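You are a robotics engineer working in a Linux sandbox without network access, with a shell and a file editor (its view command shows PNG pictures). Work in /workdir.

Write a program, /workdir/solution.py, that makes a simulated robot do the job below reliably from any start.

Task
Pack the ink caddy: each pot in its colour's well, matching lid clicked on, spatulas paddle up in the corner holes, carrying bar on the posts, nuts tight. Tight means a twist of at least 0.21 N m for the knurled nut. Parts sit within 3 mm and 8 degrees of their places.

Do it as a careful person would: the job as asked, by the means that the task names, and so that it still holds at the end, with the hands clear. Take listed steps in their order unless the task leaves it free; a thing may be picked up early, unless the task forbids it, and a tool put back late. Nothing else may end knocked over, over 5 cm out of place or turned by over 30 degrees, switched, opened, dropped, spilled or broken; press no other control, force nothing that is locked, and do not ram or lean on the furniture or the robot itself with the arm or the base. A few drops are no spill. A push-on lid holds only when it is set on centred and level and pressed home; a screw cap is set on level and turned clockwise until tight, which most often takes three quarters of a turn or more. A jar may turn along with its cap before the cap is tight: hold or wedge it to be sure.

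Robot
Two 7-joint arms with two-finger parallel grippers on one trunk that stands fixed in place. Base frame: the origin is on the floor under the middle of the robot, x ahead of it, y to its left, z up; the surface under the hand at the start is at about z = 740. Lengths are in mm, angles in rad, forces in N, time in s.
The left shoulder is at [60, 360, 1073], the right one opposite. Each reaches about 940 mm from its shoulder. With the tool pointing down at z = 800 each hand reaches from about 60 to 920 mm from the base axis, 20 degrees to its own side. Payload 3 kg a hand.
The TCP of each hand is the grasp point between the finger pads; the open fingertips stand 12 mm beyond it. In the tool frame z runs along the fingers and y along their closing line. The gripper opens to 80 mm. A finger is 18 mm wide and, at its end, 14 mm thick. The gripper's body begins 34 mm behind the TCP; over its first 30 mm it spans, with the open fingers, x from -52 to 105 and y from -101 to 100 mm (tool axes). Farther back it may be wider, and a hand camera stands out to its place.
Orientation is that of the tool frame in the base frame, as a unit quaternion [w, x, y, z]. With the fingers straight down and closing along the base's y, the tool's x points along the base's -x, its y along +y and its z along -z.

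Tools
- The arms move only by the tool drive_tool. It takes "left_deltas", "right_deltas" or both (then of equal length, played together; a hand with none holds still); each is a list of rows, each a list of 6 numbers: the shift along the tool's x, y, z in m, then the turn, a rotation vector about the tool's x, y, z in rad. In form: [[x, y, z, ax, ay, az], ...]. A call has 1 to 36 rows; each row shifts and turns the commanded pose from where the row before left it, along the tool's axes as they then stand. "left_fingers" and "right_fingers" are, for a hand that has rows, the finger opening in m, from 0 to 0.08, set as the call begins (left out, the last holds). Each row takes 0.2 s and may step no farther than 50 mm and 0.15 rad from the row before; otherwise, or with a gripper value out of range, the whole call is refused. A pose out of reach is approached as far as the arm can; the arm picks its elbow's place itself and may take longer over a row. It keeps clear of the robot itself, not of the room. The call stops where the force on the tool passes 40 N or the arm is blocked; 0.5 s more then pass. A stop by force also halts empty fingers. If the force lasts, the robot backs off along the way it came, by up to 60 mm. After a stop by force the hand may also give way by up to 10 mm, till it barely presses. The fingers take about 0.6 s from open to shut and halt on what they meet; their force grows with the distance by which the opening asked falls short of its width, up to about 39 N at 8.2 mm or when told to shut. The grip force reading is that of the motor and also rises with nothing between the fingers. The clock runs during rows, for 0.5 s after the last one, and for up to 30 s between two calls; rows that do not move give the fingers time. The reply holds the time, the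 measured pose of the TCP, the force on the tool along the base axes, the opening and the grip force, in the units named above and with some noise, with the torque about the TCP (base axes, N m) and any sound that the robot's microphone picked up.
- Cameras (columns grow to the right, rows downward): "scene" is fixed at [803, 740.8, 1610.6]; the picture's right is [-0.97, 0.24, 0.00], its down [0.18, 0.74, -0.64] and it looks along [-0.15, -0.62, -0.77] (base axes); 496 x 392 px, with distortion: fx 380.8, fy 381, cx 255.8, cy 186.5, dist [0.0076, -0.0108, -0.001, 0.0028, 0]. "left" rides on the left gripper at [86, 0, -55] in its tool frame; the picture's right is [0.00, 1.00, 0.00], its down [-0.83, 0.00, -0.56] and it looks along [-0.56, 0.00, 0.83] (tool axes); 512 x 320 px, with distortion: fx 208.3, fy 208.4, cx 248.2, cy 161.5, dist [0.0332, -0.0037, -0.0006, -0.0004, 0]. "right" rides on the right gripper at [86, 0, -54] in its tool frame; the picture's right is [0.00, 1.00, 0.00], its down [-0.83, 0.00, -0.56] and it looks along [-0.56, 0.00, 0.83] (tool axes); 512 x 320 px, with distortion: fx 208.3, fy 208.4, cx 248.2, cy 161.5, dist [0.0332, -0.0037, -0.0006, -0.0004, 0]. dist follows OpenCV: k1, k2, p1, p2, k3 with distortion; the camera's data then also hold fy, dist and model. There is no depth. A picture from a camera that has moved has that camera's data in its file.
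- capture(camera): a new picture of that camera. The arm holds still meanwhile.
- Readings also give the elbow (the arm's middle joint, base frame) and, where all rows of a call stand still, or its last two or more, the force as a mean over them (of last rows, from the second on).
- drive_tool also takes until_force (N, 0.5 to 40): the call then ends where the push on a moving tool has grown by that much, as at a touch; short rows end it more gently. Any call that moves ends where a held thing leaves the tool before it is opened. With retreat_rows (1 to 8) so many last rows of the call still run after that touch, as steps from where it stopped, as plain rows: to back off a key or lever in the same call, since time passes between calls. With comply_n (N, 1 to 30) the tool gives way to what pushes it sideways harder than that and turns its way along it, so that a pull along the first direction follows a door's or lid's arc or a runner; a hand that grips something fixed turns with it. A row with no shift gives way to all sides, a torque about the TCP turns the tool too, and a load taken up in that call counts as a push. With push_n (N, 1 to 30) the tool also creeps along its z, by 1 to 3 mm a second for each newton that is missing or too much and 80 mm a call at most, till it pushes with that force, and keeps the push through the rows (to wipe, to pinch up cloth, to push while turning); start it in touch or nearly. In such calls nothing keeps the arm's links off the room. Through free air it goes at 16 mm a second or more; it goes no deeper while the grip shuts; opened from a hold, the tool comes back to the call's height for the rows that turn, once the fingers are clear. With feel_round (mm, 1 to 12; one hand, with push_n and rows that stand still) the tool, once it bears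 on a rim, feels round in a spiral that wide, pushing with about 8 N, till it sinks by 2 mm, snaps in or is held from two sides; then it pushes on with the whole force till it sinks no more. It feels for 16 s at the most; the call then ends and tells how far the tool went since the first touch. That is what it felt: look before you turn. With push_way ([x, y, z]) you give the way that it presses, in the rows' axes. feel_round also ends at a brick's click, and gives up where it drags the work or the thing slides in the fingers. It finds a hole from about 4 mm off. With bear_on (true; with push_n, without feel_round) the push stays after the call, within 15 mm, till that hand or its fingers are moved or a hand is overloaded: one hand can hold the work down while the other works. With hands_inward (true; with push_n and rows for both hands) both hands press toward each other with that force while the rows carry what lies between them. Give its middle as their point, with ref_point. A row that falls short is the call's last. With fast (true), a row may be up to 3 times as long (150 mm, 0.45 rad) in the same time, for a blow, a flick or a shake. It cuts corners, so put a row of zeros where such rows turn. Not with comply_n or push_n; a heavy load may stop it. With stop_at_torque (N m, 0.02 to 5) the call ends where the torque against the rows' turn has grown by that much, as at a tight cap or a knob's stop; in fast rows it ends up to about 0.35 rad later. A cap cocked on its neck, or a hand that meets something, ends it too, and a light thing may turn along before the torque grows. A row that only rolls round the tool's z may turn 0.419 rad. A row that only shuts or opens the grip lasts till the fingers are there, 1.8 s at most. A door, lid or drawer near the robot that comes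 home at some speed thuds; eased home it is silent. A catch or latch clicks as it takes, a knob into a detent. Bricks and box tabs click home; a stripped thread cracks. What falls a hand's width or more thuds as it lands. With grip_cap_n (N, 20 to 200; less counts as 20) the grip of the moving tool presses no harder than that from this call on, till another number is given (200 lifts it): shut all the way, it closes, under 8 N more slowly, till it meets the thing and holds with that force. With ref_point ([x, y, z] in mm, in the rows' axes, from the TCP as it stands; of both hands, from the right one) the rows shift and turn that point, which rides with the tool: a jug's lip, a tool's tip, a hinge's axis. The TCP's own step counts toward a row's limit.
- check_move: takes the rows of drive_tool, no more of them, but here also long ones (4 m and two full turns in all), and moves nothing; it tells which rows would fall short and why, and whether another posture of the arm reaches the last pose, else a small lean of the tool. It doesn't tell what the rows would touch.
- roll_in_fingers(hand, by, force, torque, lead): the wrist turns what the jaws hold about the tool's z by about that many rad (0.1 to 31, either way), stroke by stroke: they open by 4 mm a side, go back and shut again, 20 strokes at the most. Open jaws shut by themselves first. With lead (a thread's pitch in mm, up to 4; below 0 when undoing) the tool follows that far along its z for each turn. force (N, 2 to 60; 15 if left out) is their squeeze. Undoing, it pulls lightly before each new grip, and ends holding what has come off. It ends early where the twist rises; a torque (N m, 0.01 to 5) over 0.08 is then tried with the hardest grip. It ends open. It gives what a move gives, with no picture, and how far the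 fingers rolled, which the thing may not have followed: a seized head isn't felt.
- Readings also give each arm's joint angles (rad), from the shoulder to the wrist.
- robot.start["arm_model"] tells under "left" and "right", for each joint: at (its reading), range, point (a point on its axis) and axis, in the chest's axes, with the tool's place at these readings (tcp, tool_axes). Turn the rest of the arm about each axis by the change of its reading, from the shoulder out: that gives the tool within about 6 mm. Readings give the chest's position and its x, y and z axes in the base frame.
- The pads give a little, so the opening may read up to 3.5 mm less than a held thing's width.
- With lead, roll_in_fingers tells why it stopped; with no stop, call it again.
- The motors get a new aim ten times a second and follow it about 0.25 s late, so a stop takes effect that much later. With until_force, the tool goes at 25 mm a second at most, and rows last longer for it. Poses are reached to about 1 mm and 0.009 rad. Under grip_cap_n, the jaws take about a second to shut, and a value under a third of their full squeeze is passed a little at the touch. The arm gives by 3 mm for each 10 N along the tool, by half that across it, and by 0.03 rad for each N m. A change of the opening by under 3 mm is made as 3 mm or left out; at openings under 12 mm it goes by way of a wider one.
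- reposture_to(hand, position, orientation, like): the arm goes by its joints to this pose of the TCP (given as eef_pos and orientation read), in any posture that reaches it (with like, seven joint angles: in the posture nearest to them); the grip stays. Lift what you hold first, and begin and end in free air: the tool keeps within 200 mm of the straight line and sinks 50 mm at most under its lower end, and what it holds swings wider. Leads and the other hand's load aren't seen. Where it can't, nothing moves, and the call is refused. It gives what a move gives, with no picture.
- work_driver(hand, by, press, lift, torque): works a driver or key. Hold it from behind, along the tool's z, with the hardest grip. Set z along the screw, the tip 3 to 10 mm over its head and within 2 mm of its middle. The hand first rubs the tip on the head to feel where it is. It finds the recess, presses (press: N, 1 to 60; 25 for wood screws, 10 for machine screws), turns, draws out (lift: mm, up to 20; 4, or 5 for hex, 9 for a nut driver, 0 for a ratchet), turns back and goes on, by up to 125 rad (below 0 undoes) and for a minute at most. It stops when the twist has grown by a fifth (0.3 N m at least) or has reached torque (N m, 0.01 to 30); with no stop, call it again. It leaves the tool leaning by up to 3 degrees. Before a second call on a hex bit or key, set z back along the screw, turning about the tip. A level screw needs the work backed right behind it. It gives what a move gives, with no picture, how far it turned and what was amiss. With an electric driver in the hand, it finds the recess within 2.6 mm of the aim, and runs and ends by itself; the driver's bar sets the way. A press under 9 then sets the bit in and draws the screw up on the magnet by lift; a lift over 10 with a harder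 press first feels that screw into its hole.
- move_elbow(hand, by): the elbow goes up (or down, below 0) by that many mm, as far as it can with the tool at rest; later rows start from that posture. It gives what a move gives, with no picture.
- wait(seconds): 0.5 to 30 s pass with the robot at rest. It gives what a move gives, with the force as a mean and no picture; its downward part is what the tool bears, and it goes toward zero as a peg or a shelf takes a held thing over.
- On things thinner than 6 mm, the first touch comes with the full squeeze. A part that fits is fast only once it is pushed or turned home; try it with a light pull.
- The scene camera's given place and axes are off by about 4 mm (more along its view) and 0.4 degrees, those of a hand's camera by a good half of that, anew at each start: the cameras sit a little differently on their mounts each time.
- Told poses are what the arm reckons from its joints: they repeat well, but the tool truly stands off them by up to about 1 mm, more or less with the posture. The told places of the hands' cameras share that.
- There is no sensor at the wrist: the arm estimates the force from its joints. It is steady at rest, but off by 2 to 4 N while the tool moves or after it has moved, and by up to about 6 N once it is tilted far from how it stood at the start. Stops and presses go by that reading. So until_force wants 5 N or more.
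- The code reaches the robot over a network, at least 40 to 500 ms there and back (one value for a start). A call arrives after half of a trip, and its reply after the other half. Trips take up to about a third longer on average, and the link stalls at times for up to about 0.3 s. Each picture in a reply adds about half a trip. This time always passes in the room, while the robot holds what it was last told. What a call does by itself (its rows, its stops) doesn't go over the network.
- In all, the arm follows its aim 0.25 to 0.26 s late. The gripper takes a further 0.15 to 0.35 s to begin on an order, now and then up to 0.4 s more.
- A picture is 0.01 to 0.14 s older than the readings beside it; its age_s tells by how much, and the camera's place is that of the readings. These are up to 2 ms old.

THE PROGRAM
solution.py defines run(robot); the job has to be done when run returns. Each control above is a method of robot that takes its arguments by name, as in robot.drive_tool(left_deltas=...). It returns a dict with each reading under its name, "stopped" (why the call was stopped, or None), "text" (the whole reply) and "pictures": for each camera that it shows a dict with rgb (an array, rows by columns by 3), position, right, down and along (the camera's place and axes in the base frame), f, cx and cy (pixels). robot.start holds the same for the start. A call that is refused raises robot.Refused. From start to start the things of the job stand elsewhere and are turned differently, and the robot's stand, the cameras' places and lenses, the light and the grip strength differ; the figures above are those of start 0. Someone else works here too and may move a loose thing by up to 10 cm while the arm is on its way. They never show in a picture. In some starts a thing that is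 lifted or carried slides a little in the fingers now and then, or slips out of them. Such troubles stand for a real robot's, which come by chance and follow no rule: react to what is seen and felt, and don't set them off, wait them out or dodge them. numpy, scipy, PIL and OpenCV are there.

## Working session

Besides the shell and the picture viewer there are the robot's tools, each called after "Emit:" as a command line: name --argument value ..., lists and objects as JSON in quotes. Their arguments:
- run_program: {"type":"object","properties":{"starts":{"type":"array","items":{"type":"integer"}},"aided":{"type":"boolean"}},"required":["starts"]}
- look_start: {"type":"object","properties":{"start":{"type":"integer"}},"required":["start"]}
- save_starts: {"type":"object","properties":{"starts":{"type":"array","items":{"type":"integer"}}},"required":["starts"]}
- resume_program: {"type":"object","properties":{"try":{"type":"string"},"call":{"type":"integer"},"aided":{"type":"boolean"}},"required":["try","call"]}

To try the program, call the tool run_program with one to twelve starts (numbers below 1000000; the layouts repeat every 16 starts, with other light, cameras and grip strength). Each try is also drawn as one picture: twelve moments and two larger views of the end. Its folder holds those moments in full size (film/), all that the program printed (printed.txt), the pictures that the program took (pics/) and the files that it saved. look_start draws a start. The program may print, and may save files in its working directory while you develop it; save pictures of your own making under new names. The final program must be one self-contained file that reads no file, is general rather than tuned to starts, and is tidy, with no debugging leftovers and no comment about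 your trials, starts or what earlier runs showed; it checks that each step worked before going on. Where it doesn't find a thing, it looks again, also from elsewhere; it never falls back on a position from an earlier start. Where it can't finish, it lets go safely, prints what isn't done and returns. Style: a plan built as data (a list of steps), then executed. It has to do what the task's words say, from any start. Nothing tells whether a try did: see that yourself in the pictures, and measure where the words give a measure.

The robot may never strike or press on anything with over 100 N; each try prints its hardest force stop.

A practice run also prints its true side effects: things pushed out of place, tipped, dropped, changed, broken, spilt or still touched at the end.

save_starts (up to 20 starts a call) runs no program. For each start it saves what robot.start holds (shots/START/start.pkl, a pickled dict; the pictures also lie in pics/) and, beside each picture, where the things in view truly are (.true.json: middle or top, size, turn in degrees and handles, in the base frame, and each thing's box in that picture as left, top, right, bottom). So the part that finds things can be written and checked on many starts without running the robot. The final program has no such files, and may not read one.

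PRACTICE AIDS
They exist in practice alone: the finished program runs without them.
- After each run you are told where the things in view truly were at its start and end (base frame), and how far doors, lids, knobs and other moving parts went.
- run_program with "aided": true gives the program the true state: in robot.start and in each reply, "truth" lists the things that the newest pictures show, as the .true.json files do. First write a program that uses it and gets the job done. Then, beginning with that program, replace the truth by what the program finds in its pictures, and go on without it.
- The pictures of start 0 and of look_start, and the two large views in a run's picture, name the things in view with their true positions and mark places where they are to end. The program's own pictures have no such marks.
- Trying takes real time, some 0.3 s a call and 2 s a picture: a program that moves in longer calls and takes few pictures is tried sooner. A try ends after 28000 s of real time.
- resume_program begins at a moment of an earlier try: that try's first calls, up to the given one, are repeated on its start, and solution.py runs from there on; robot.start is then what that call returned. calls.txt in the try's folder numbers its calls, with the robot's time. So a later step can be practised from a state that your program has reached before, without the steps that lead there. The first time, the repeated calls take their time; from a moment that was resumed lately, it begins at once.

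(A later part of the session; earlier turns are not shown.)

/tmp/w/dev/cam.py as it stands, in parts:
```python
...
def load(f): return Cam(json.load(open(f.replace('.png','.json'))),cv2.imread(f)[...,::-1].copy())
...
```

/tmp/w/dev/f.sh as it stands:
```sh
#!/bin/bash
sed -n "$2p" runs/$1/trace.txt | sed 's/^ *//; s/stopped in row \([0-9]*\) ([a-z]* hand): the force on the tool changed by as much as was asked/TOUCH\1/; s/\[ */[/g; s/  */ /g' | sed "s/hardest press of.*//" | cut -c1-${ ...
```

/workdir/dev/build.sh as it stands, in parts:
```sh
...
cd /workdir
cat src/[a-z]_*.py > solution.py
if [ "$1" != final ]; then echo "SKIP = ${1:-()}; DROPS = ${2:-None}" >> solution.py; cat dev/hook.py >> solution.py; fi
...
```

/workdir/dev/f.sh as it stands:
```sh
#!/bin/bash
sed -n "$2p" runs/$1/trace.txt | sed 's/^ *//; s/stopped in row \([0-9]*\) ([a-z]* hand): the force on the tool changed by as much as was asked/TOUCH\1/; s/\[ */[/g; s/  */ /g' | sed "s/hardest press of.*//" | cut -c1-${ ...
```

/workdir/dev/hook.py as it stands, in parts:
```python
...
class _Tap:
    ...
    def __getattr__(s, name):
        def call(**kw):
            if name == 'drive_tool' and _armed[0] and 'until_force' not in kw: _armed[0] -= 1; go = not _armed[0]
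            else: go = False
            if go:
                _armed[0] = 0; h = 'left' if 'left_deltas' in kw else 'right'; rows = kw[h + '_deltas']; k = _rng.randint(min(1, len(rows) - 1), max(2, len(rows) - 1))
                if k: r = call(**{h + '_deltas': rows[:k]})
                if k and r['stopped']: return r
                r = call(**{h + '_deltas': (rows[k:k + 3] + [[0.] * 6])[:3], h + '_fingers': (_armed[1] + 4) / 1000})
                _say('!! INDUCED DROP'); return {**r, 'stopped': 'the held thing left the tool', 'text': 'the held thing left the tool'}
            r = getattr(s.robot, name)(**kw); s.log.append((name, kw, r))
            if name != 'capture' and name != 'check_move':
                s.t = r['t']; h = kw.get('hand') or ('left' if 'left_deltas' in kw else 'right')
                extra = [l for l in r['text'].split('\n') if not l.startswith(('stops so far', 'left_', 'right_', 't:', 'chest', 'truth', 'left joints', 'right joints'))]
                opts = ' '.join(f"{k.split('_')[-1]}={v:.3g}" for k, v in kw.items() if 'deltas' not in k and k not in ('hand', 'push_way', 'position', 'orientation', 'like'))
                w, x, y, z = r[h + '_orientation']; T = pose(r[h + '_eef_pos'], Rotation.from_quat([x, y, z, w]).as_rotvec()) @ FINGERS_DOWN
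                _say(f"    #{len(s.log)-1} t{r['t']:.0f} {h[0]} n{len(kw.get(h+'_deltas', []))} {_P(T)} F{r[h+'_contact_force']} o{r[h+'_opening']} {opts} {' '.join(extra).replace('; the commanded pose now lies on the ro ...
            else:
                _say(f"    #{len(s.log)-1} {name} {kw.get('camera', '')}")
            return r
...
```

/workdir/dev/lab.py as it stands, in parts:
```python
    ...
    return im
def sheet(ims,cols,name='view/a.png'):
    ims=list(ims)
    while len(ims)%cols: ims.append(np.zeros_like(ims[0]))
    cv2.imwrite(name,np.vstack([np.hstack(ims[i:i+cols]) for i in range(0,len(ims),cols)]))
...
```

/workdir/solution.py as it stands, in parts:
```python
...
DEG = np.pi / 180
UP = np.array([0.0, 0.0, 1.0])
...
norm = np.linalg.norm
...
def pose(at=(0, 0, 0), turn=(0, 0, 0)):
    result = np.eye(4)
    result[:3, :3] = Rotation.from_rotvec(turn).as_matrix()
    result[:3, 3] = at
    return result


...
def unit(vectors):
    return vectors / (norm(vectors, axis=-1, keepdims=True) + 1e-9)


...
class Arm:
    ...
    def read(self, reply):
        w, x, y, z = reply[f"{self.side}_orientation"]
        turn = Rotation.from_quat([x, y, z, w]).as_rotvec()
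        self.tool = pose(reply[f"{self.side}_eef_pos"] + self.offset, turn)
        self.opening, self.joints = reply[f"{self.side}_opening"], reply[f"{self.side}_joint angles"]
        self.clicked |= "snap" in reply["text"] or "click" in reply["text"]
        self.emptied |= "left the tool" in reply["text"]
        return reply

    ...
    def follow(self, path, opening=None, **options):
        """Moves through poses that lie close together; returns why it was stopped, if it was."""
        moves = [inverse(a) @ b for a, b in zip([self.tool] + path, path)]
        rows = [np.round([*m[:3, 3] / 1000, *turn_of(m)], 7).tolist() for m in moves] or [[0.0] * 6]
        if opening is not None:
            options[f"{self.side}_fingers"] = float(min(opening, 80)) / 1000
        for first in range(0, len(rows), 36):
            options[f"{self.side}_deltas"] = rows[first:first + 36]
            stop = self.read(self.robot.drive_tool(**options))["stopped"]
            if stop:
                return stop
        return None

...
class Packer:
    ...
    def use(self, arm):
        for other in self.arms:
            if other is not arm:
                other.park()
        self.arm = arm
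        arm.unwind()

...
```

```bash
cd /workdir; python3 dev/drops.py . $(ls runs | grep '^016') 2>&1 | grep -v "PIN \[[-0-9 ]* t[0-9]\] [0-9.]* pick([a-z0-9 ]*) > OK$" | cut -c1-260
```

```text
143 L344 red lid #196:0.69 PIN [467 41 748 t20] 0.65 pick(c9 l19) > OK
143 L495 yellow lid #290:0.65 PIN [726 -21 805 t131] 0.61 pick(c2 l7) via !is_not_where_it_was_le #327:0.82 PIN [653 -182 765 t179] 0.82 pick(c21 l52) via !arm_does_not_reach_its via !arm_does_not_reach_its via !arm_does_not_reach_its via !is_not_where_it_was_
143 L844 spatula #501:0.71 PIN [737 -164 757 t77] 0.74 pick(c33 l10) via pick(c28 l55) > !is_not_where_it_was via !arm_does_not_reach_its via AGAIN
143 L972 spatula REAL #581:0.65 PIN [612 -246 758 t90] 0.67 pick(c28 l13) via pick(c19 l2) via pick(c16 l2) via pick(c16 l2) via pick(c16 l1) via pick(c16 l1) via !cannot_be_fetched pick(c16 l2) via pick(c16 l3) via pick(c16 l3) via pick(c106 l34) > OK
143 L1288 spatula #768:0.66 PIN [457 -308 745 t89] 0.73 pick(c32 l34) > OK
143 L1363 spatula #812:0.64 PIN [663 288 757 t74] 0.64 pick(c46 l19) via pick(c36 l51) > OK
143 L1603 carrying bar #966:0.73 PIN [462 -21 739 t3] 0.67 !cannot_be_gripped_wher** FAILED
143 L1717 nut #1034:0.78 PIN [667 -54 792 t179] 0.79 !cannot_be_fetched !cannot_be_gripped_wher* FAILED
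144 L73 carrying bar #45:0.60 PIN [885 109 759 t1] 0.63 pick(c29 l18) via OK
144 L244 yellow pot #142:0.58 PIN [782 111 775 t51] 0.57 pick(c16 l0) > !arm_does_not_reach_its via pick(c0 l0) > OK
144 L380 red pot #222:0.56 PIN [811 292 776 t91] 0.61 pick(c22 l54) via pick(c0 l0) > OK
144 L751 spatula #446:0.56 PIN [767 -254 757 t90] 0.59 !arm_does_not_reach_its pick(c16 l1) via pick(c29 l34) > !has_shifted_too_far_in via pick(c42 l54) > OK
144 L1005 spatula #595:0.50 no 0.44 #607:0.42 no 0.41 . no 0.44 . no 0.41 .*** no 0.30 .** no 0.37 .**** !is_not_found pick(c5 l0) > AGAIN
144 L1209 spatula #749:0.48 PIN [659 445 757 t87] 0.57 pick(c39 l53) > OK
144 L1348 nut #837:0.68 PIN [603 -94 751 t0] 0.68 pick(c1 l0) OK
145 L73 carrying bar #45:0.75 PIN [833 108 760 t0] 0.73 pick(c7 l10) via OK
145 L817 spatula #478:0.67 PIN [495 -66 746 t90] 0.71 pick(c45 l2) !met_something_above_th pick(c43 l2) !met_something_above_th pick(c42 l2) !met_something_above_th FAILED
145 L943 spatula #547:0.70 PIN [666 335 756 t73] 0.71 pick(c65 l34) > OK
145 L1083 nut #637:0.75 PIN [517 -72 744 t28] 0.78 #637:0.58 PIN [408 -20 745 t89] 0.71 pick(c12 l29) via pick(c0 l0) OK
146 L95 carrying bar #56:0.67 PIN [861 59 757 t20] 0.63 !cannot_be_gripped_wher* FAILED
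146 L386 green lid #212:0.64 PIN [688 109 793 t41] 0.59 pick(c28 l44) > OK
146 L596 pink lid #341:0.60 PIN [675 -157 759 t18] 0.75 pick(c4 l4) > OK
146 L676 blue lid #392:0.68 PIN [774 -8 795 t49] 0.63 pick(c170 l31) > !arm_does_not_reach_its via pick(c6 l16) > OK
146 L807 spatula #475:0.73 PIN [772 -181 757 t78] 0.71 pick(c49 l36) > OK
146 L875 spatula #517:0.57 PIN [621 -189 758 t90] 0.62 pick(c32 l36) > OK
146 L953 spatula #563:0.70 PIN [841 260 760 t81] 0.63 pick(c41 l6) via pick(c42 l54) > OK
146 L1192 nut #705:0.50 PIN [568 -56 753 t90] 0.55 pick(c14 l35) via pick(c5 l0) OK
147 L101 pink pot #61:0.74 PIN [470 65 749 t25] 0.76 pick(c10 l26) > OK
147 L246 black pot #143:0.73 PIN [425 302 764 t90] 0.71 !arm_does_not_reach_its** FAILED
147 L730 black lid #430:0.73 PIN [594 -205 750 t0] 0.66 pick(c1 l0) via pick(c0 l0) via pick(c0 l0) via pick(c0 l0) via pick(c0 l0) via pick(c0 l0) via !cannot_be_fetched pick(c2 l0) via pick(c0 l0) via pick(c0 l0) via pick(c0 l0) via pick(c0 l0) via pick(c0 l
147 L1446 nut #853:0.70 PIN [651 323 768 t179] 0.74 !cannot_be_fetched** FAILED
148 L74 carrying bar #46:0.72 PIN [634 111 751 t0] 0.71 pick(c1302 l1) !met_something_above_th pick(c1304 l1) !met_something_above_th pick(c1305 l1) !met_something_above_th FAILED
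148 L588 blue lid #329:0.61 PIN [730 10 804 t131] 0.60 pick(c20 l29) via !is_not_where_it_was_le #362:0.64 PIN [634 -140 765 t179] 0.67 pick(c14 l36) via pick(c9 l22) via !cannot_be_fetched pick(c3 l8) > OK
149 L382 black lid #221:0.52 PIN [468 36 748 t20] 0.59 pick(c8 l20) > OK
149 L469 yellow lid #273:0.70 PIN [677 29 797 t50] 0.72 pick(c5 l12) > OK
149 L649 spatula #384:0.64 PIN [778 -293 764 t101] 0.66 pick(c10 l6) via pick(c30 l39) > OK
149 L749 spatula #445:0.55 PIN [572 -208 759 t91] 0.57 pick(c36 l50) > OK
149 L844 spatula #502:0.40 PIN [740 438 759 t88] 0.62 pick(c18 l0) via pick(c33 l43) !met_something_above_th pick(c33 l42) !met_something_above_th pick(c32 l40) > OK
149 L970 spatula #577:0.47 PIN [533 418 758 t92] 0.49 pick(c46 l57) > OK
149 L1067 nut #636:0.69 PIN [521 328 751 t0] 0.71 pick(c0 l0) OK
150 L73 carrying bar #46:0.67 PIN [683 -0 776 t1] 0.68 pick(c21 l13) via OK
150 L757 spatula #434:0.66 PIN [625 237 757 t73] 0.65 pick(c36 l18) via pick(c35 l49) > OK
150 L903 nut #520:0.67 PIN [622 260 751 t0] 0.66 pick(c1 l0) OK
150 L982 nut #575:0.66 PIN [479 -24 751 t0] 0.66 pick(c0 l0) OK
151 L73 carrying bar #46:0.74 PIN [592 -75 776 t0] 0.78 pick(c22 l1) via !arm_does_not_reach_its pick(c5 l0) > OK
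151 L641 yellow lid #371:0.81 PIN [764 -245 760 t20] 0.81 pick(c10 l17) > OK
151 L801 spatula #467:0.63 PIN [562 -196 758 t91] 0.65 pick(c42 l13) via pick(c39 l50) > OK
152 L75 carrying bar #46:0.80 PIN [574 61 775 t0] 0.73 pick(c21 l10) via OK
152 L150 blue pot #88:0.73 PIN [770 121 776 t92] 0.73 pick(c8 l11) via AGAIN
152 L189 blue pot REAL #112:0.74 PIN [777 137 776 t92] 0.69 pick(c5 l0) via pick(c18 l46) via pick(c0 l0) > OK
152 L446 black pot #259:0.77 PIN [602 59 775 t51] 0.75 pick(c12 l28) > OK
152 L638 black lid #371:0.74 PIN [498 65 765 t179] 0.78 pick(c15 l36) via AGAIN
152 L688 black lid REAL #400:0.74 PIN [391 40 753 t179] 0.79 pick(c19 l48) via !is_not_where_it_was_le #450:0.71 PIN [429 26 753 t179] 0.76 pick(c16 l32) via pick(c27 l53) > OK
152 L987 spatula #580:0.62 PIN [755 -214 758 t90] 0.59 pick(c4 l1) via pick(c35 l51) > !does_not_go_into_its_p via !is_not_where_it_was_le #695:0.66 PIN [677 -424 757 t90] 0.60 pick(c30 l40) > OK
152 L1348 spatula #800:0.59 PIN [568 354 758 t90] 0.64 pick(c45 l40) > !does_not_go_into_its_p via !does_not_go_into_its_p via !has_shifted_too_far_in via !does_not_go_into_its_p #995:0.69 PIN [551 453 783 t104] 0.63 pick(c39 l55) > OK
152 L1735 nut #1054:0.39 no 0.32 #1066:0.45 no 0.38 . no 0.29 .* no 0.32 .* no 0.39 . no 0.26 .******* !is_not_found pick(c0 l0) OK
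153 L152 pink pot REAL #89:0.75 PIN [511 284 746 t18] 0.76 pick(c7 l18) > OK
153 L457 red lid #265:0.78 PIN [462 6 745 t14] 0.70 pick(c5 l9) > OK
153 L754 spatula #446:0.67 PIN [729 -394 758 t90] 0.65 pick(c3 l2) via pick(c32 l42) > !does_not_go_into_its_p via pick(c7 l0) > OK
153 L1053 spatula #626:0.59 PIN [692 404 751 t0] 0.63 pick(c2 l0) > AGAIN
153 L1241 nut #736:0.74 PIN [527 144 751 t0] 0.71 pick(c0 l0) OK
153 L1323 nut #799:0.70 PIN [703 -161 752 t0] 0.67 pick(c162 l32) via pick(c0 l0) OK
154 L73 carrying bar #46:0.76 PIN [670 215 775 t0] 0.78 pick(c17 l19) via OK
154 L727 spatula #427:0.69 PIN [675 17 782 t90] 0.72 pick(c1208 l2) via AGAIN
154 L768 spatula REAL #451:0.59 PIN [657 10 781 t89] 0.72 pick(c1219 l2) via AGAIN
154 L814 spatula REAL #478:0.76 PIN [647 9 780 t89] 0.77 pick(c68 l34) via pick(c37 l47) > OK
154 L978 spatula #572:0.56 PIN [796 522 757 t89] 0.67 pick(c22 l2) via pick(c16 l2) via pick(c16 l1) via pick(c15 l2) via pick(c15 l1) via pick(c16 l2) via !cannot_be_fetched pick(c17 l3) via pick(c4 l3) via AGAIN
154 L1204 spatula REAL #716:0.65 PIN [611 -58 757 t90] 0.65 pick(c3 l3) via pick(c16 l1) via pick(c1 l2) via pick(c16 l1) via pick(c17 l1) via !cannot_be_fetched FAILED
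```

```bash
cd /workdir; python3 dev/drops.py . $(ls runs | grep '^01[145]') 2>&1 | grep "REAL" | cut -c1-200; cat dev/drops.py
```

```text
102 L66 carrying bar REAL pick(c4 l0) via OK
102 L184 black pot REAL pick(c0 l0) > OK
102 L238 red pot REAL pick(c0 l0) > OK
102 L528 spatula REAL pick(c1 l0) > OK
104 L161 yellow pot REAL !is_not_found pick(c5 l0) > !arm_was_stopped:_stopp via pick(c0 l0) > OK
107 L448 spatula REAL !is_not_found pick(c5 l0) > OK
121 L126 carrying bar REAL #76:0.75 PIN [525 64 775 t0] 0.79 pick(c0 l0) via OK
121 L802 spatula REAL #471:0.56 PIN [776 -303 759 t91] 0.58 pick(c18 l2) via pick(c35 l53) !met_something_above_th pick(c34 l44) > OK
122 L2898 spatula REAL FAILED
124 L659 spatula REAL !is_not_found pick(c1 l0) > AGAIN
126 L72 carrying bar REAL #45:0.72 PIN [834 160 759 t1] 0.67 pick(c6 l1) via !arm_was_stopped:_stopp !is_not_found #87:0.59 PIN [453 323 763 t90] 0.63 .********************************** !is_not_found
127 L329 blue pot REAL #202:0.70 PIN [361 71 739 t0] 0.72 pick(c0 l0) > OK
130 L466 red pot REAL #268:0.69 PIN [548 225 740 t0] 0.70 pick(c0 l0) > OK
130 L1407 nut REAL #867:0.74 PIN [617 286 751 t0] 0.71 pick(c0 l0) OK
131 L285 green pot REAL #164:0.63 PIN [422 280 740 t0] 0.64 pick(c0 l0) > AGAIN
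131 L325 red pot REAL #189:0.56 PIN [789 295 753 t0] 0.61 pick(c0 l0) > OK
133 L130 pink pot REAL #78:0.66 PIN [517 82 753 t0] 0.68 pick(c0 l0) > OK
134 L127 blue pot REAL #75:0.74 PIN [500 111 752 t0] 0.74 pick(c0 l0) > OK
136 L99 blue pot REAL #59:0.60 PIN [627 375 753 t0] 0.61 pick(c3 l0) > OK
136 L510 spatula REAL #293:0.57 PIN [640 -340 751 t0] 0.57 pick(c2 l0) > OK
137 L238 green pot REAL #135:0.76 PIN [718 275 752 t0] 0.75 pick(c0 l0) > OK
137 L554 spatula REAL #321:0.60 PIN [690 404 752 t0] 0.67 pick(c2 l0) > OK
139 L395 pink lid REAL #230:0.67 PIN [673 -133 751 t0] 0.67 pick(c0 l0) > OK
139 L470 blue lid REAL #275:0.72 PIN [556 -93 751 t0] 0.66 pick(c0 l0) > OK
140 L239 red pot REAL #135:0.80 PIN [776 219 758 t18] 0.82 pick(c8 l18) > OK
140 L501 spatula REAL #292:0.55 PIN [565 -291 752 t0] 0.56 pick(c2 l0) > OK
import sys,re
for run in sys.argv[2:]:
    L=open(f'runs/{run}/trace.txt').read().split('\n'); out=None
    def flush(end):
        global out
        if out and re.search(sys.argv[1],out[0]):
            o=[]
            for x in out:
                if o and o[-1].rstrip('*')==x: o[-1]+='*'
                else: o.append(x)
            print(run[9:],' '.join(o)[:330],end)
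        out=None
    for n,l in enumerate(L):
        if 'left the tool' in l and 'TROUBLE' in l:
            flush('AGAIN'); name=next(x for x in L[n:] if 'LOST' in x)[8:].split(' [')[0]; out=[f"L{n+1} {name}"+('' if 'INDUCED' in L[n-1] else ' REAL')]; direct=False
        elif out:
            if l.startswith('  rummage'): m=re.search(r'#(\d+).*mid \[(.*)\] t(\d+) (\S+)',l); out.append(f"#{m[1]}:{m[4]}" if sum(x[0]=='#' for x in out)<2 else '.')
            elif l.startswith('  pinned'): m=re.search(r'(None|\[.*\]) ?(.*)',l); out.append(('PIN '+re.sub(r'\.\d| y\S+','',m[1]) if m[1]!='None' else 'no')+' '+max(m[2].split() or ['-'])[:4])
            elif l.startswith('  pick'): m=re.search(r'cost (\S+).* t(\S+)\]',l); out.append(f"pick(c{float(m[1]):.0f} l{float(m[2]):.0f})")
            elif 'TROUBLE' in l: out.append('!'+re.sub(r'the \w+( lid| pot| bar)? ','',l[11:],count=1)[:22].replace(' ','_'))
            elif 'FAILED' in l: flush('FAILED')
            elif l.startswith('  set_down'): direct=float(l.split()[3])<200; out.append('>' if direct else 'via')
            elif l.startswith('  confirmed') and (direct or 'bar' in out[0] or 'nut' in out[0] and out[-1]!='via'): flush('OK')
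    flush('END')
```

```bash
cd /workdir; dev/f.sh 016_start145 838,880 200 | grep -v "capture\|caddy True"; cat dev/crop.py | head -30
```

```text
#483 t924 l n8 [508.7 -9.6 912.3 y-134.2 t5.9] F[0.7, 0.2, -1.6] o79.6 fingers=0.08 
#485 t927 l n14 [508.1 -9.7 911.1 y-39.4 t5.7] F[2.2, 0.3, -0.1] o79.6 fingers=0.08 
#487 t931 l n13 [510.0 -8.7 912.4 y50.8 t5.9] F[1.0, 1.7, 0.9] o79.6 fingers=0.08 
pinned spatula [495.9 -66.8 746.3 y77.4 t90.4] 0.71/t90 0.50/t91 0.40/t87 0.03/t92 0.30/t85
hunted []
#489 t944 l n21 [498.7 -53.4 912.1 y-101.4 t2.4] F[1.6, -0.1, 1.3] o38.3 fingers=0.038 
#490 t948 l n11 [498.8 -53.5 817.7 y-100.8 t2.4] F[0.8, 0.0, -0.2] o38.3 force=12 
measure spatula [495.9 -67.0 746.2 y78.2 t90.3] d[-0. -0.2 -0. ] s0.76 n72
measure nut [463.8 -16.7 739.7 y0.0 t0.0] d[-1.1 -1.5 -0. ] s0.72 n70
pick spatula left cost 45.3 (0, 0, 14) (180, 88, 0) [498.6 -53.3 753.6 y-101.2 t2.3]
#492 t949 l n1 [498.9 -53.3 803.8 y-101.4 t2.4] F[1.4, 0.9, 1.0] o26.3 fingers=0.026 
#493 t953 l n15 [498.8 -54.2 765.3 y-101.0 t2.0] F[2.4, 0.0, 1.5] o26.5 force=7 TOUCH14
!! TROUBLE the hand met something above the spatula
recover
#494 t953 l n1 [498.7 -54.4 765.3 y-101.0 t2.1] F[2.4, -0.2, 1.3] o26.3 
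#495 t955 l n1 [498.7 -54.4 765.3 y-101.0 t2.1] F[2.1, -0.6, 0.8] o31.3 fingers=0.0313 
#496 t957 l n7 [497.9 -54.0 911.6 y-101.0 t2.0] F[2.3, -2.8, 0.5] o31.3 
#497 t960 l n12 [703.2 108.8 975.1 y-21.2 t6.0] F[2.2, -0.2, 0.3] o79.9 fingers=0.08 
== seat spatula [495.9 -67.0 746.2 y78.2 t90.3]
hunt []
hunted []
#499 t970 l n12 [498.9 -53.1 912.2 y-101.1 t2.3] F[1.7, -0.2, -1.5] o38.3 fingers=0.038 
#500 t974 l n11 [498.0 -53.4 817.7 y-101.3 t2.4] F[3.6, -0.2, 0.6] o38.3 force=12 
measure spatula [495.6 -67.2 746.2 y78.8 t90.2] d[-0.3 -0.2 -0. ] s0.77 n73
measure nut [463.5 -17.0 739.6 y0.0 t0.0] d[-0.3 -0.3 -0. ] s0.73 n70
pick spatula left cost 43.4 (0, 0, 14) (180, 88, 0) [498.3 -53.5 753.6 y-101.2 t2.2]
#502 t976 l n1 [499.0 -53.0 804.0 y-101.2 t2.0] F[0.2, -0.4, 0.6] o26.3 fingers=0.026 
#503 t979 l n15 [499.3 -54.2 765.4 y-101.2 t2.0] F[1.6, -0.9, 1.7] o26.3 force=7 TOUCH14
!! TROUBLE the hand met something above the spatula
recover
#504 t980 l n1 [499.2 -54.2 765.4 y-101.2 t2.0] F[1.5, -0.9, 1.6] o26.3 
#505 t981 l n1 [499.2 -54.3 765.4 y-101.2 t2.0] F[1.5, -0.8, 1.5] o31.3 fingers=0.0313 
#506 t983 l n7 [498.1 -53.0 911.2 y-101.3 t2.0] F[0.8, -0.4, -0.1] o31.3 
#507 t986 l n12 [702.1 110.4 975.8 y-21.4 t6.0] F[0.9, 2.0, -0.2] o79.4 fingers=0.08 
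"""crop.py size half run:call[:x,y,z] ...: crops of the three views of a case"""
exec(open('dev/t_rum.py').read().replace("__name__=='__main__'","False"))
size,half=int(sys.argv[1]),float(sys.argv[2]); ims=[]; R={}
for a in sys.argv[3:]:
    run,call,*at=a.split(':'); run=[x for x in sorted(os.listdir('runs')) if x.endswith('start'+run)][-1]
    c=[c for c in pickle.load(open(f'runs/{run}/cases.pkl','rb')) if c['call']==int(call)][0]
    log=pickle.load(open(f'runs/{run}/log.pkl','rb')); caps=[i for i,l in enumerate(log) if l[0]=='capture']
    fs=[f for k,f in sorted((int(os.path.basename(f).split('_')[0]),f) for f in glob.glob(f'runs/{run}/pics/*.png')) if k]
    for i in c['views'][:3]:
        p=log[i][2]['pictures'][log[i][1]['camera']]; p['rgb']=cv2.imread(fs[caps.index(i)])[...,::-1]; v=View(p); v.i=f"{run[9:]}#{i}"
        ims.append(draw(v,[],crop=(np.array(eval(at[0]),float) if at else c['at'],half),size=size))
sheet(ims,1536//size//3*3)
```

```bash
cd /workdir; cat dev/t_plan.py; sed -n 1,30p dev/t_rum.py; grep -n "pick\|set_down\|measure spatula\|^==" runs/016_start154/trace.txt | awk -F: '$1>960 && $1<1400' | cut -c1-150 | head -70
```

```text
exec(open('dev/lab.py').read())
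np.set_printoptions(precision=0)
def T(t): return f"y{heading(t)/DEG:.0f} l{lean_of(t)/DEG:.0f} z{t[2,3]:.0f}"
def setup(s):
    st=Stub(pickle.load(open(f'shots/{s}/start.pkl','rb'))); p=Packer(st); b=p.bench; c=true_caddy(s); b.caddy.pose=c; b.board.pose=c@pose((-10,0,-12))
    p.wells=dict(zip(['pink','black','green','blue','yellow','red'],WELLS))
    for q in truth(s):
        n=q['name']; k=SPATULAS if 'spat' in n else POTS if 'pot' in n else LIDS if 'lid' in n else BARS
        t=[t for t in b.all_of(k) if t.pose is None and (t.colour or '') in n][0]; t.pose=upright(*q['centre'][:2],760 if k is BARS else 752); b.note_fixtures(t)
    b.all_of(LIDS)[5].pose=c@pose((60,-225,0)); b.all_of(NUTS)[0].pose=c@pose((-193,-40,-12))
    b.all_of(NUTS)[1].pose=settled(NUT,untwisted(pose(turn=(0,-np.pi/2 if s%2 else 23.5*DEG,0))),c[:2,3]+(-192,40),740)
    return p
def simulate(p,step,verbose=False):
    t=step.thing; line=str(t)[:3]+t.kind.name[0]; bad=False
    for n in range(5):
        ch=next(filter(None,p.choices(t,step.place)),None)
        if not ch: return line+' NONE',9
        g,place=ch; p.arm=g.arm; g.arm.tool=g.tool; grip=p.grip_from(g.tool,t,g.way); cost,turn=p.placing(g.arm,t,grip,g.way[0].width,place); goal=p.goal(t,place,turn); tool=goal@inverse(grip); g.arm.tool=tool
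        line+=f" {g.arm.side[0]}{g.cost+cost:.0f}"+(f"({g.way[0].middle[0] or g.way[0].middle[2]}{g.way[2:]} {T(g.tool)}>{T(tool)})" if lean_of(g.tool)>.01 or lean_of(tool)>.01 else '')+('' if place is step.place else f" via{goal[:3,3]}t{tilt_of(goal)/DEG:.0f}")
        t.pose=goal if tilt_of(goal)<.1 or tilt_of(goal)>1.13 else upright(*place.frame[:3,3],yaw_of(goal))
        if t.kind.round: t.pose=untwisted(t.pose)
        if place is step.place or not step.place: return line,n
    return line+' LOOP',9
if __name__=='__main__' and len(sys.argv)>1 and sys.argv[0].endswith('t_plan.py'):
  for s in map(int,sys.argv[1:]):
    p=setup(s); t0=time.time(); out=[simulate(p,step)[0] for step in p.plan()]
    print(s,round(time.time()-t0),' | '.join(o for o in out if 'via' in o or 'NONE' in o or 'LOOP' in o or o.startswith(('car','spa')) and '(' in o))
"""t_rum.py RUN[:calls]...: the general search on stored cases; draws the best fit"""
exec(open('dev/lab.py').read())
def P(f): return f"[{f[0,3]:.0f} {f[1,3]:.0f} {f[2,3]:.1f} t{tilt_of(f)/DEG:.0f}]"
def load(r,c):
    b=Bench(); b.caddy.pose,b.board.pose=c['caddy'],c['board']
    import re
    gone=re.findall(r'TROUBLE the (.*) is not found',open(f'runs/{r.run}/trace.txt').read())
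    for name in gone[:len(b.things)-len(c['things'])]: b.things.remove([t for t in b.things if str(t)==name][-1])
    for t,(p,k,l) in zip(b.things,c['things']): t.pose,t.packed,t.last_seen=p,k,l; t.haunts=l if isinstance(l,list) else []
    b.fixtures=[Thing(STAND if n==len(STAND.edges) else REST,p) for n,p in c['fixtures']]
    return b,[r.view(i) for i in c['views']]
if __name__=='__main__' and sys.argv[0].endswith('t_rum.py'):
  ims=[]
  for a in sys.argv[1:]:
    run,*only=a.split(':'); r=Run(run)
    for c in pickle.load(open(f'runs/{run}/cases.pkl','rb')):
        if only and str(c['call']) not in only[0].split(','): continue
        b,views=load(r,c)
        for t in b.missing():
            if t.last_seen is None or (only and len(only)>1 and only[1] not in str(t)): continue
            at=c["at"]; t0=time.time(); fits=b.rummage(t,views,at)
            m=middle_of(t.shape,fits[0].pose); rest=[f for f in fits if norm(middle_of(t.shape,f.pose)-m)>15]
            print(run[4:],c['call'],t,f"{time.time()-t0:.0f}s d{norm((m-at)[:2]):.0f}",P(fits[0].pose),' '.join(f"{f.support:.2f}" for f in fits[:3]),'| other',*[f"{f.support:.2f}" for f in rest[:2]])
            ims+=[draw(v,[(t.shape,fits[0].pose)],crop=(m,max(45,norm(np.ptp(t.shape.edges[:,0],axis=0))*.6)),size=170) for v in views[:3]]
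  sheet(ims,9)
961:  measure spatula [690.8 299.1 757.6 y-1.0 t0.0] d[-0.4  0.8 -0.1] s0.78 n98
963:== seat spatula [741.8 555.5 751.7 y-0.6 t0.1]
968:  measure spatula [741.6 555.4 751.6 y0.3 t0.1] d[-0.1 -0.1 -0.1] s0.68 n96
969:  pick spatula left cost 0.5 (0, 0, 97) (0, 0, 0) [741.5 555.4 853.6 y0.3 t0.1]
973:  set_down [62.0 136.0 6.0 y0.0 t0.0]
987:== seat spatula None
1008:  measure spatula [795.3 521.9 757.6 y172.7 t89.7] d[-1.3 -0.2  0. ] s0.66 n132
1009:  pick spatula left cost 21.7 (0, 0, 62) (0, -92, 0) [842.2 481.4 766.8 y-40.8 t2.3]
1013:  set_down [621.5 -110.8 752.0 y0.0 t0.0]
1025:  measure spatula [614.1 -52.7 757.5 y130.4 t88.9] d[ 3.6  0.5 -1.1] s0.56 n132
1032:  measure spatula [614.4 -52.5 758.4 y123.6 t89.6] d[0.3 0.2 0.9] s0.56 n132
1033:  pick spatula left cost 16.3 (0, 0, 62) (0, -92, 0) [625.2 -113.6 766.6 y-80.0 t2.4]
1037:  set_down [621.5 -110.8 752.0 y0.0 t0.0]
1049:  measure spatula [610.5 -52.9 758.4 y115.0 t89.8] d[0.1 0.4 0.1] s0.64 n140
1056:  measure spatula [610.2 -51.9 759.8 y107.7 t91.2] d[-0.3  1.   1.5] s0.68 n123
1057:  pick spatula left cost 15.9 (0, 0, 62) (0, -92, 0) [621.0 -112.9 766.6 y-80.0 t0.8]
1061:  set_down [621.5 -110.8 752.0 y0.0 t0.0]
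1084:  measure spatula [607.7 -52.9 759.1 y114.3 t91.1] d[-2.5  0.3  1.1] s0.66 n134
1091:  measure spatula [607.8 -53.0 758.5 y118.2 t90.5] d[ 0.1 -0.1 -0.6] s0.60 n132
1092:  pick spatula left cost 15.4 (0, 0, 62) (0, -92, 0) [618.7 -114.1 766.7 y-79.8 t1.5]
1096:  set_down [621.5 -110.8 752.0 y0.0 t0.0]
1108:  measure spatula [610.3 -52.9 759.1 y117.5 t91.1] d[0.1 0.3 1.1] s0.60 n132
1115:  measure spatula [610.4 -53.2 758.8 y118.3 t90.9] d[ 0.2 -0.3 -0.2] s0.59 n132
1116:  pick spatula left cost 15.4 (0, 0, 62) (0, -92, 0) [621.5 -114.2 766.6 y-79.7 t1.1]
1120:  set_down [621.5 -110.8 752.0 y0.0 t0.0]
1132:  measure spatula [609.9 -54.2 758.4 y129.2 t90.7] d[-0.3 -1.   0.4] s0.70 n132
1139:  measure spatula [610.0 -54.2 758.2 y129.8 t90.5] d[ 0.   0.  -0.2] s0.70 n132
1140:  pick spatula left cost 15.5 (0, 0, 62) (0, -92, 0) [621.0 -115.2 766.5 y-79.7 t1.5]
1144:  set_down [621.5 -110.8 752.0 y0.0 t0.0]
1156:  measure spatula [612.5 -51.9 759.3 y112.3 t90.9] d[2.1 1.3 1.2] s0.66 n140
1166:== seat spatula [612.5 -51.9 759.3 y112.3 t90.9]
1172:  measure spatula [613.0 -52.1 759.4 y107.1 t91.0] d[ 0.4 -0.2  0.1] s0.70 n123
1173:  pick spatula left cost 17.0 (0, 0, 62) (0, -88, 0) [624.1 -113.1 767.0 y-79.7 t3.0]
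1177:  set_down [621.5 -110.8 752.0 y0.0 t0.0]
1189:  measure spatula [611.1 -54.2 758.8 y103.7 t90.7] d[ 0.9 -1.   0.8] s0.71 n123
1196:  measure spatula [611.1 -54.3 759.4 y100.3 t91.2] d[ 0.  -0.1  0.6] s0.79 n106
1197:  pick spatula left cost 4.5 (0, 0, 97) (180, -88, 0) [628.3 -149.8 767.0 y-79.8 t3.2]
1201:  set_down [621.5 -110.8 752.0 y0.0 t0.0]
1213:== seat spatula None
1236:  measure spatula [611.6 -59.0 758.6 y100.2 t90.8] d[ 0.1 -0.6  0.9] s0.70 n117
1237:  pick spatula right cost 2.9 (0, 0, 97) (180, -88, 0) [628.7 -154.5 766.8 y-79.9 t2.8]
1241:  set_down [621.5 -110.8 752.0 y0.0 t0.0]
1253:  measure spatula [589.0 -61.9 761.4 y125.7 t93.4] d[-3.  -1.7  3.4] s0.61 n116
1260:  measure spatula [588.8 -62.1 758.5 y147.3 t90.6] d[-0.1 -0.2 -2.9] s0.61 n133
1261:  pick spatula right cost 15.6 (0, 0, 62) (0, -92, 0) [620.2 -115.5 766.7 y-59.6 t1.4]
1265:  set_down [621.5 -110.8 752.0 y0.0 t0.0]
1277:  measure spatula [592.4 -60.3 758.5 y118.7 t90.5] d[ 0.4 -0.1  0.6] s0.61 n133
1284:  measure spatula [592.0 -59.8 758.5 y118.8 t90.4] d[-0.3  0.4 -0.1] s0.73 n106
1285:  pick spatula right cost 0.8 (0, 0, 97) (180, -92, 0) [640.5 -143.9 767.2 y-60.1 t2.0]
1289:  set_down [621.5 -110.8 752.0 y0.0 t0.0]
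1301:  measure spatula [594.3 -59.4 762.8 y125.0 t94.8] d[2.4 0.7 4.8] s0.63 n105
1308:  measure spatula [593.3 -58.1 759.3 y120.3 t91.4] d[-1.1  1.4 -3.4] s0.54 n126
1309:  pick spatula right cost 16.2 (0, 0, 62) (0, -92, 0) [624.6 -111.6 766.5 y-59.7 t0.6]
1313:  set_down [621.5 -110.8 752.0 y0.0 t0.0]
1325:  measure spatula [592.9 -62.2 756.0 y126.8 t88.1] d[ 0.9 -2.  -1.9] s0.52 n124
1332:  measure spatula [592.8 -63.2 764.4 y132.3 t96.3] d[-0.1 -1.1  8.3] s0.61 n102
1338:  measure spatula [592.2 -60.7 760.9 y127.1 t92.9] d[-0.6  2.5 -3.5] s0.56 n136
1339:  pick spatula right cost 16.8 (0, 0, 62) (0, -92, 0) [623.2 -114.3 766.5 y-60.0 t0.9]
1343:  set_down [621.5 -110.8 752.0 y0.0 t0.0]
1358:  measure spatula [585.6 -58.9 759.3 y132.0 t91.3] d[-6.4  1.2  1.3] s0.64 n124
1370:== seat carrying bar [454.4 295.9 739.9 y-179.9 t0.0]
1377:  pick carrying bar left cost 1.8 (-62, 0, 5.5) (90, 0, 0) [453.9 357.7 754.2 y-90.0 t0.0]
1381:  set_down [0.0 0.0 92.0 y0.0 t0.0]
```

```bash
cd /workdir; python3 - <<'E'
import pickle,numpy as np,glob,re,collections
np.set_printoptions(precision=2,suppress=True,linewidth=200)
s=pickle.load(open('shots/0/start.pkl','rb'))
for k,v in s['arm_model']['left'].items(): print(k,np.array(v) if k!='x' else v)
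c=collections.Counter()
for f in sorted(glob.glob('runs/01[456]*/log.pkl')):
    log=pickle.load(open(f,'rb'))
    for i,(n,kw,r) in enumerate(log):
        t=r.get('text','')
        for m in set(re.findall(r'row \d+: ([^)]*)\)',t)): c[re.sub(r'\d\d+','N',m)[:70]]+=1
print(c.most_common(20))
E
```

```text
at [ 0.09 -0.23  0.09  2.26  0.02  1.12  0.16]
range [[-2.86  2.86]
 [-1.73  1.73]
 [-2.86  2.86]
 [ 0.1   3.04]
 [-2.86  2.86]
 [-0.58  3.12]
 [-3.65  2.08]]
point [[ 60.  360.    0. ]
 [ 60.  360.    0. ]
 [-12.  366.4 307.6]
 [ 67.1 352.2 326.4]
 [442.7 288.4 231.1]
 [442.7 288.4 231.1]
 [529.4 274.1 124. ]]
axis [[ 0.    0.   -1.  ]
 [ 0.09  1.    0.  ]
 [ 0.23 -0.02 -0.97]
 [ 0.17  0.98  0.02]
 [-0.89  0.15  0.44]
 [ 0.16  0.99  0.  ]
 [ 0.   -0.    1.  ]]
slides [False False False False False False False]
tcp [529.2 274.1  24. ]
tool_axes [[-1. -0.  0.]
 [-0.  1.  0.]
 [-0.  0. -1.]]
[('joint 5, 6 at its end (1 is at the shoulder', 31), ('joint 4 at its end (1 is at the shoulder', 23), ('joint 6 at its end (1 is at the shoulder', 13), ('joint 1, 7 at its end (1 is at the shoulder', 12), ('joint 2, 4 at its end (1 is at the shoulder', 6), ('the arm is stretched; short by N.0 mm and 0.N rad', 6), ("the arm would meet the robot's body; short by N.0 mm and 0.0 rad", 6), ('the arm is stretched; short by 2.0 mm and 0.N rad', 5), ('the arm is stretched; short by 1.0 mm and 0.N rad', 5), ('joint 1, 2 at its end (1 is at the shoulder', 4), ('joint 2, 7 at its end (1 is at the shoulder', 4), ("the arm would meet the robot's body; short by 9.0 mm and 0.0 rad", 3), ('the arm is stretched; short by 3.0 mm and 0.N rad', 2), ("the arm would meet the robot's body; short by 5.0 mm and 0.N rad", 1), ("the arm would meet the robot's body; short by 3.0 mm and 0.N rad", 1), ("the arm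 would meet the robot's body; short by N.0 mm and 0.N rad", 1)]
```

```bash
cd /workdir; cat > dev/t_reach.py <<'E'
exec(open('solution.py').read())
import pickle,glob,re
import matplotlib; matplotlib.use('Agg'); import matplotlib.pyplot as plt
rows=[]
for f in sorted(glob.glob('runs/01[2456]*/log.pkl')):
    log=pickle.load(open(f,'rb'))
    for i,(n,kw,r) in enumerate(log):
        if n!='drive_tool': continue
        h='left' if 'left_deltas' in kw else 'right'; w,x,y,z=r[h+'_orientation']; T=pose(r[h+'_eef_pos'],Rotation.from_quat([x,y,z,w]).as_rotvec())
        S=np.array([60,360 if h=='left' else -360,1073.]); a=T[:3,2]; fl=T[:3,3]-207*a-S; wr=fl-88*unit(fl-(fl@a)*a); d=norm(wr)
        dip=np.arctan2(-wr[2],norm(wr[:2]))+np.arccos(np.clip((d*d+393**2-327**2)/(2*d*393),-1,1))+12*DEG
        out=unit(wr*(1,1,0)); bend=np.arctan2(-a[2],a@out)-dip; side=np.arcsin(a@np.cross(UP,out))
        m=re.findall(r'row \d+: ([^(;]*)',r['text']); rows.append((bend/DEG,side/DEG,d,*r[h+'_joint angles'],0 if not m else 1 if '6' in m[-1] else 2 if '4' in m[-1] else 3 if 'joint' in m[-1] else 4 if 'body' in m[-1] else 5,int(f[14:17]),i))
R=np.array(rows); fig,ax=plt.subplots(1,2,figsize=(13,5.5))
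for k,c in enumerate(['0.7','r','b','g','m','y']):
    s=R[R[:,10]==k]; ax[0].plot(s[:,0],s[:,1],'.',c=c,ms=3+4*(k>0)); ax[1].plot(s[:,2],s[:,6],'.',c=c,ms=3+4*(k>0))
ax[0].set_xlabel('bend'); ax[1].set_xlabel('wrist distance'); plt.tight_layout(); plt.savefig('view/a.png',dpi=80)
np.set_printoptions(precision=1,suppress=True,linewidth=200); seen=set()
for r in R[(R[:,10]>0)&(R[:,10]<4)]:
    if (r[11],r[12]//30) not in seen: seen.add((r[11],r[12]//30)); print(r)
E
python3 dev/t_reach.py
```

```text
Traceback (most recent call last):
  File "/workdir/dev/t_reach.py", line 3, in <module>
    import matplotlib; matplotlib.use('Agg'); import matplotlib.pyplot as plt
    ^^^^^^^^^^^^^^^^^
ModuleNotFoundError: No module named 'matplotlib'
```

```bash
cd /workdir; python3 - <<'E'
s=open('dev/t_reach.py').read()
s=s.replace("import matplotlib; matplotlib.use('Agg'); import matplotlib.pyplot as plt\n","")
a=s.index("R=np.array(rows)"); b=s.index("np.set_printoptions")
s=s[:a]+"""R=np.array(rows); ok=R[R[:,10]==0]
print('bend hist ok',*zip(*[x.tolist() for x in np.histogram(ok[:,0],np.arange(-60,60,10))[::-1]]))
print('dist hist ok',*zip(*[x.tolist() for x in np.histogram(ok[:,2],np.arange(160,320,10))[::-1]]))
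"""+s[b:]
open('dev/t_reach.py','w').write(s)
E
python3 dev/t_reach.py
```

```text
bend hist ok (-60, 87) (-50, 116) (-40, 129) (-30, 221) (-20, 153) (-10, 366) (0, 653) (10, 1259) (20, 2258) (30, 4052) (40, 5830)
dist hist ok (160, 5) (170, 12) (180, 9) (190, 5) (200, 20) (210, 21) (220, 41) (230, 41) (240, 64) (250, 75) (260, 49) (270, 84) (280, 104) (290, 112) (300, 141)
[ -22.9   -9.6  513.9   -1.5    1.7    1.5    1.9   -2.3    0.8    2.1    3.   116.  1129. ]
[ -23.   -10.   514.3   -1.5    1.7    1.5    1.9   -2.3    0.8    2.1    3.   116.  1432. ]
[ -23.5   -9.5  513.9   -1.5    1.7    1.5    1.9   -2.3    0.8    2.1    3.   116.  1496. ]
[ -22.7   -9.9  514.6   -1.5    1.7    1.5    1.9   -2.3    0.8    2.1    3.   116.  1560. ]
[ -23.   -10.   514.1   -1.5    1.7    1.5    1.9   -2.3    0.8    2.1    3.   116.  1624. ]
[ -23.    -9.3  514.5   -1.5    1.7    1.5    1.9   -2.3    0.8    2.1    3.   116.  1688. ]
[ -24.2   -9.3  514.    -1.5    1.7    1.5    1.9   -2.3    0.7    2.1    3.   116.  1752. ]
[ -23.2   -9.7  514.1   -1.4    1.7    1.5    1.9   -2.3    0.8    2.1    3.   116.  1816. ]
[ -22.9   -9.6  514.8   -1.5    1.7    1.5    1.9   -2.3    0.8    2.1    3.   116.  1880. ]
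[ -22.9   -9.9  514.5   -1.5    1.7    1.5    1.9   -2.3    0.8    2.1    3.   116.  1944. ]
[ -23.9   -9.4  513.5   -1.5    1.7    1.5    1.9   -2.3    0.8    2.1    3.   116.  2008. ]
[ -23.7  -10.3  514.2   -1.5    1.7    1.5    1.9   -2.3    0.7    2.1    3.   116.  2010. ]
[ -23.4   -9.8  514.2   -1.5    1.7    1.5    1.9   -2.3    0.7    2.1    3.   116.  2072. ]
[ -23.1   -9.9  515.    -1.5    1.7    1.5    1.9   -2.3    0.7    2.1    3.   116.  2136. ]
[ -23.2  -10.   515.1   -1.5    1.7    1.5    1.9   -2.3    0.7    2.1    3.   116.  2200. ]
[ -23.3  -10.   515.2   -1.5    1.7    1.5    1.9   -2.3    0.7    2.1    3.   116.  2264. ]
[ -32.6   -7.9  508.9   -0.5    0.7    0.1    2.    -0.4   -0.6    1.6    1.   116.  2382. ]
[ -32.1   -7.7  509.6   -0.4    0.7    0.1    2.    -0.4   -0.6    1.7    1.   116.  2500. ]
[ -23.5   -9.8  514.7   -1.5    1.7    1.5    1.9   -2.3    0.7    2.1    3.   116.  2564. ]
[ -22.8   -9.7  514.2   -1.4    1.7    1.5    1.9   -2.3    0.8    2.1    3.   116.  2628. ]
[ 70.2   2.5 636.1   2.9  -1.3  -1.6   1.4  -1.2   1.7   0.9   3.  118.  411. ]
[ 70.3   1.9 635.5   2.9  -1.2  -1.6   1.4  -1.2   1.7   0.8   3.  118.  455. ]
[ 70.6   2.  636.2   2.9  -1.3  -1.6   1.4  -1.2   1.7   0.9   3.  118.  499. ]
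[ 70.    1.9 635.1   2.9  -1.3  -1.6   1.4  -1.2   1.7   0.9   3.  118.  543. ]
[ 70.7   2.3 636.3   2.9  -1.3  -1.6   1.4  -1.2   1.7   0.9   3.  118.  587. ]
[ 70.5   1.8 636.1   2.9  -1.3  -1.6   1.4  -1.2   1.7   0.8   3.  118.  631. ]
[ 69.9   1.8 634.5   2.9  -1.3  -1.6   1.4  -1.2   1.7   0.9   3.  118.  675. ]
[ 70.3   1.8 635.9   2.9  -1.3  -1.6   1.4  -1.2   1.7   0.8   3.  118.  719. ]
[ 70.7   1.4 637.    2.9  -1.3  -1.6   1.4  -1.2   1.7   0.8   3.  118.  720. ]
[ 70.3   1.8 635.3   2.9  -1.3  -1.6   1.4  -1.2   1.7   0.8   3.  118.  763. ]
[ 70.1   1.8 635.2   2.9  -1.3  -1.6   1.4  -1.2   1.7   0.9   3.  118.  807. ]
[ 70.2   1.6 635.1   2.9  -1.3  -1.6   1.4  -1.2   1.7   0.8   3.  118.  851. ]
[ 70.4   2.2 635.6   2.9  -1.3  -1.6   1.4  -1.2   1.7   0.9   3.  118.  895. ]
[ 70.3   2.3 635.4   2.9  -1.2  -1.6   1.4  -1.2   1.7   0.9   3.  118.  939. ]
[ 70.2   1.6 634.8   2.9  -1.3  -1.6   1.4  -1.2   1.7   0.8   3.  118.  983. ]
[  70.1    1.6  635.4    2.9   -1.3   -1.6    1.4   -1.2    1.7    0.8    3.   118.  1027. ]
[  69.9    1.8  634.2    2.9   -1.3   -1.6    1.4   -1.2    1.7    0.8    3.   118.  1071. ]
[  70.4    2.2  635.5    2.9   -1.2   -1.6    1.4   -1.2    1.7    0.8    3.   118.  1115. ]
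[  70.3    1.7  635.7    2.9   -1.2   -1.6    1.4   -1.2    1.7    0.8    3.   118.  1159. ]
[  70.1    1.7  634.9    2.9   -1.3   -1.6    1.4   -1.2    1.7    0.8    3.   118.  1203. ]
[  70.     1.7  634.7    2.9   -1.2   -1.6    1.4   -1.2    1.7    0.8    3.   118.  1247. ]
[  70.2    1.9  635.6    2.9   -1.3   -1.6    1.4   -1.2    1.7    0.8    3.   118.  1291. ]
[  70.2    1.9  635.     2.9   -1.2   -1.6    1.4   -1.2    1.7    0.8    3.   118.  1335. ]
[  70.2    2.   635.     2.9   -1.3   -1.6    1.4   -1.2    1.7    0.8    3.   118.  1379. ]
[  70.4    1.2  636.2    2.9   -1.2   -1.6    1.4   -1.2    1.7    0.8    3.   118.  1380. ]
[  9.7   8.  169.7  -0.9  -1.4   1.5   3.    1.6   1.1  -0.4   2.  122.  372. ]
[ 30.4   4.8 198.4   0.4  -0.2  -0.3   2.5   2.9  -0.6  -2.4   1.  122.  390. ]
[-47.4  49.3 164.7   0.4  -0.    0.2   3.   -1.9   0.9  -0.1   2.  122.  964. ]
[ 31.5   0.2 172.6  -0.5  -1.5   1.4   3.    1.4   1.5   0.    2.  123.  538. ]
[ 32.2   0.1 172.3  -0.5  -1.7   1.5   3.    1.5   1.7  -0.    2.  123.  540. ]
[ 31.5  -0.2 172.6  -0.1  -1.7   1.5   3.    1.5   1.7  -2.5   2.  123.  570. ]
[ 25.7  21.3 231.8  -1.1  -0.5   1.2   2.4  -2.9  -0.6   0.5   1.  125.  504. ]
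[ -8.8  16.1 601.5   2.9  -1.7  -1.7   1.6  -2.5   1.1  -1.9   3.  126.  283. ]
[ 26.6  -0.5 428.2   2.9  -0.6  -2.2   2.3  -0.8   0.6   2.1   3.  127.  142. ]
[ 20.1  -0.4 351.4   2.9  -0.3  -2.3   2.6  -0.6   0.4   2.1   3.  127.  150. ]
[-35.7 -14.  382.9   1.2   0.8  -0.8   2.5  -0.1  -0.6   0.8   1.  143.  349. ]
[-36.2 -15.1 373.3   1.2   0.8  -0.8   2.5  -0.   -0.6   0.8   1.  143.  360. ]
[ 27.1 -57.2 505.6  -0.8   1.7   1.5   2.   -2.5   2.3   2.1   3.  143.  565. ]
[-35.7  14.9 366.8   1.3   0.7  -0.8   2.6   0.1  -0.6   0.6   1.  150.  473. ]
[  3.2   0.1 208.5  -0.5   0.1   0.6   3.   -0.4   0.1  -1.1   2.  151.   71. ]
```

```bash
cd /workdir; dev/f.sh 016_start147 272,290 330 | grep -v "capture\|caddy True"; for r in 144 146 151; do grep -n -B2 "does not reach" runs/016_start$r/trace.txt | grep "#" | sed 's/  */ /g' | cut -c1-330 | tail -1; done; grep -n -B1 "does not reach" runs/016_start143/trace.txt | grep "#" | sed 's/  */ /g' | cut -c1-330 | tail -1
```

```text
#152 t297 l n13 [399.6 300.6 912.4 y80.2 t6.0] F[2.2, 1.8, -1.9] o79.8 fingers=0.08 
pinned black pot [425.0 302.5 764.2 y-175.2 t90.4] 0.71/t90 0.71/t90 0.71/t90 0.47/t90 0.46/t90 0.09/t88
hunted []
#154 t302 l n13 [383.8 298.3 912.3 y4.6 t34.6] F[1.3, -1.8, 0.1] o68.7 fingers=0.069 
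#155 t303 l n10 [384.1 299.3 899.4 y4.6 t34.6] F[2.1, -1.8, -1.6] o68.7 force=12 left hand out of reach, approached as far as the arm can: row 3 (row 3: the arm would meet the robot's body; short by 9.0 mm and 0.0 rad)
#156 t304 l n3 [384.0 299.3 899.4 y4.7 t34.6] F[2.2, -1.9, -1.7] o68.7 left hand out of reach, approached as far as the arm can: row 1 (row 1: the arm would meet the robot's body; short by 18.0 mm and 0.0 rad)
#157 t305 l n3 [384.0 299.3 899.4 y4.6 t34.6] F[2.2, -1.8, -1.7] o68.7 left hand out of reach, approached as far as the arm can: row 1 (row 1: the arm would meet the robot's body; short by 18.0 mm and 0.0 rad)
!! TROUBLE the left arm does not reach its pose
recover
#158 t306 l n1 [384.0 299.3 899.4 y4.6 t34.6] F[2.3, -2.0, -1.7] o68.7 
#159 t307 l n1 [384.0 299.3 899.4 y4.6 t34.6] F[2.2, -1.9, -1.6] o73.8 fingers=0.0737 
#160 t308 l n3 [384.3 299.1 912.0 y4.7 t34.6] F[2.0, -0.6, -3.9] o73.8 
#161 t310 l n8 [651.6 110.6 974.7 y-22.8 t6.3] F[1.5, 0.7, -1.2] o79.8 fingers=0.08 
== seat black pot [425.0 302.5 764.2 y-175.2 t90.4]
hunt []
hunted []
783- #459 t958 r n11 [763.6 -197.8 911.3 y10.1 t21.8] F[-1.1, 0.4, 0.1] o38.3 right hand out of reach, approached as far as the arm can: row 2 (row 2: the arm is stretched; short by 2.0 mm and 0.122 rad)
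725- #416 t846 r n10 [776.2 -14.4 845.5 y73.0 t5.1] F[0.4, -0.3, 0.0] o53.0 right hand out of reach, approached as far as the arm can: row 2 (row 2: the arm is stretched; short by 3.0 mm and 0.087 rad)
133- #73 t181 r n1 [341.6 -306.4 800.7 y90.0 t0.2] F[-0.4, 0.2, 1.6] o33.4 right hand out of reach, approached as far as the arm can: row 1 (row 1: joint 4 at its end (1 is at the shoulder); short by 17.0 mm and 0.0 rad)
967- #568 t1463 r n3 [666.9 -307.2 875.9 y-67.9 t57.2] F[2.6, 0.4, -1.1] o16.8 right hand out of reach, approached as far as the arm can: row 1 (row 1: joint 2, 7 at its end (1 is at the shoulder); short by 8.0 mm and 0.035 rad)
```

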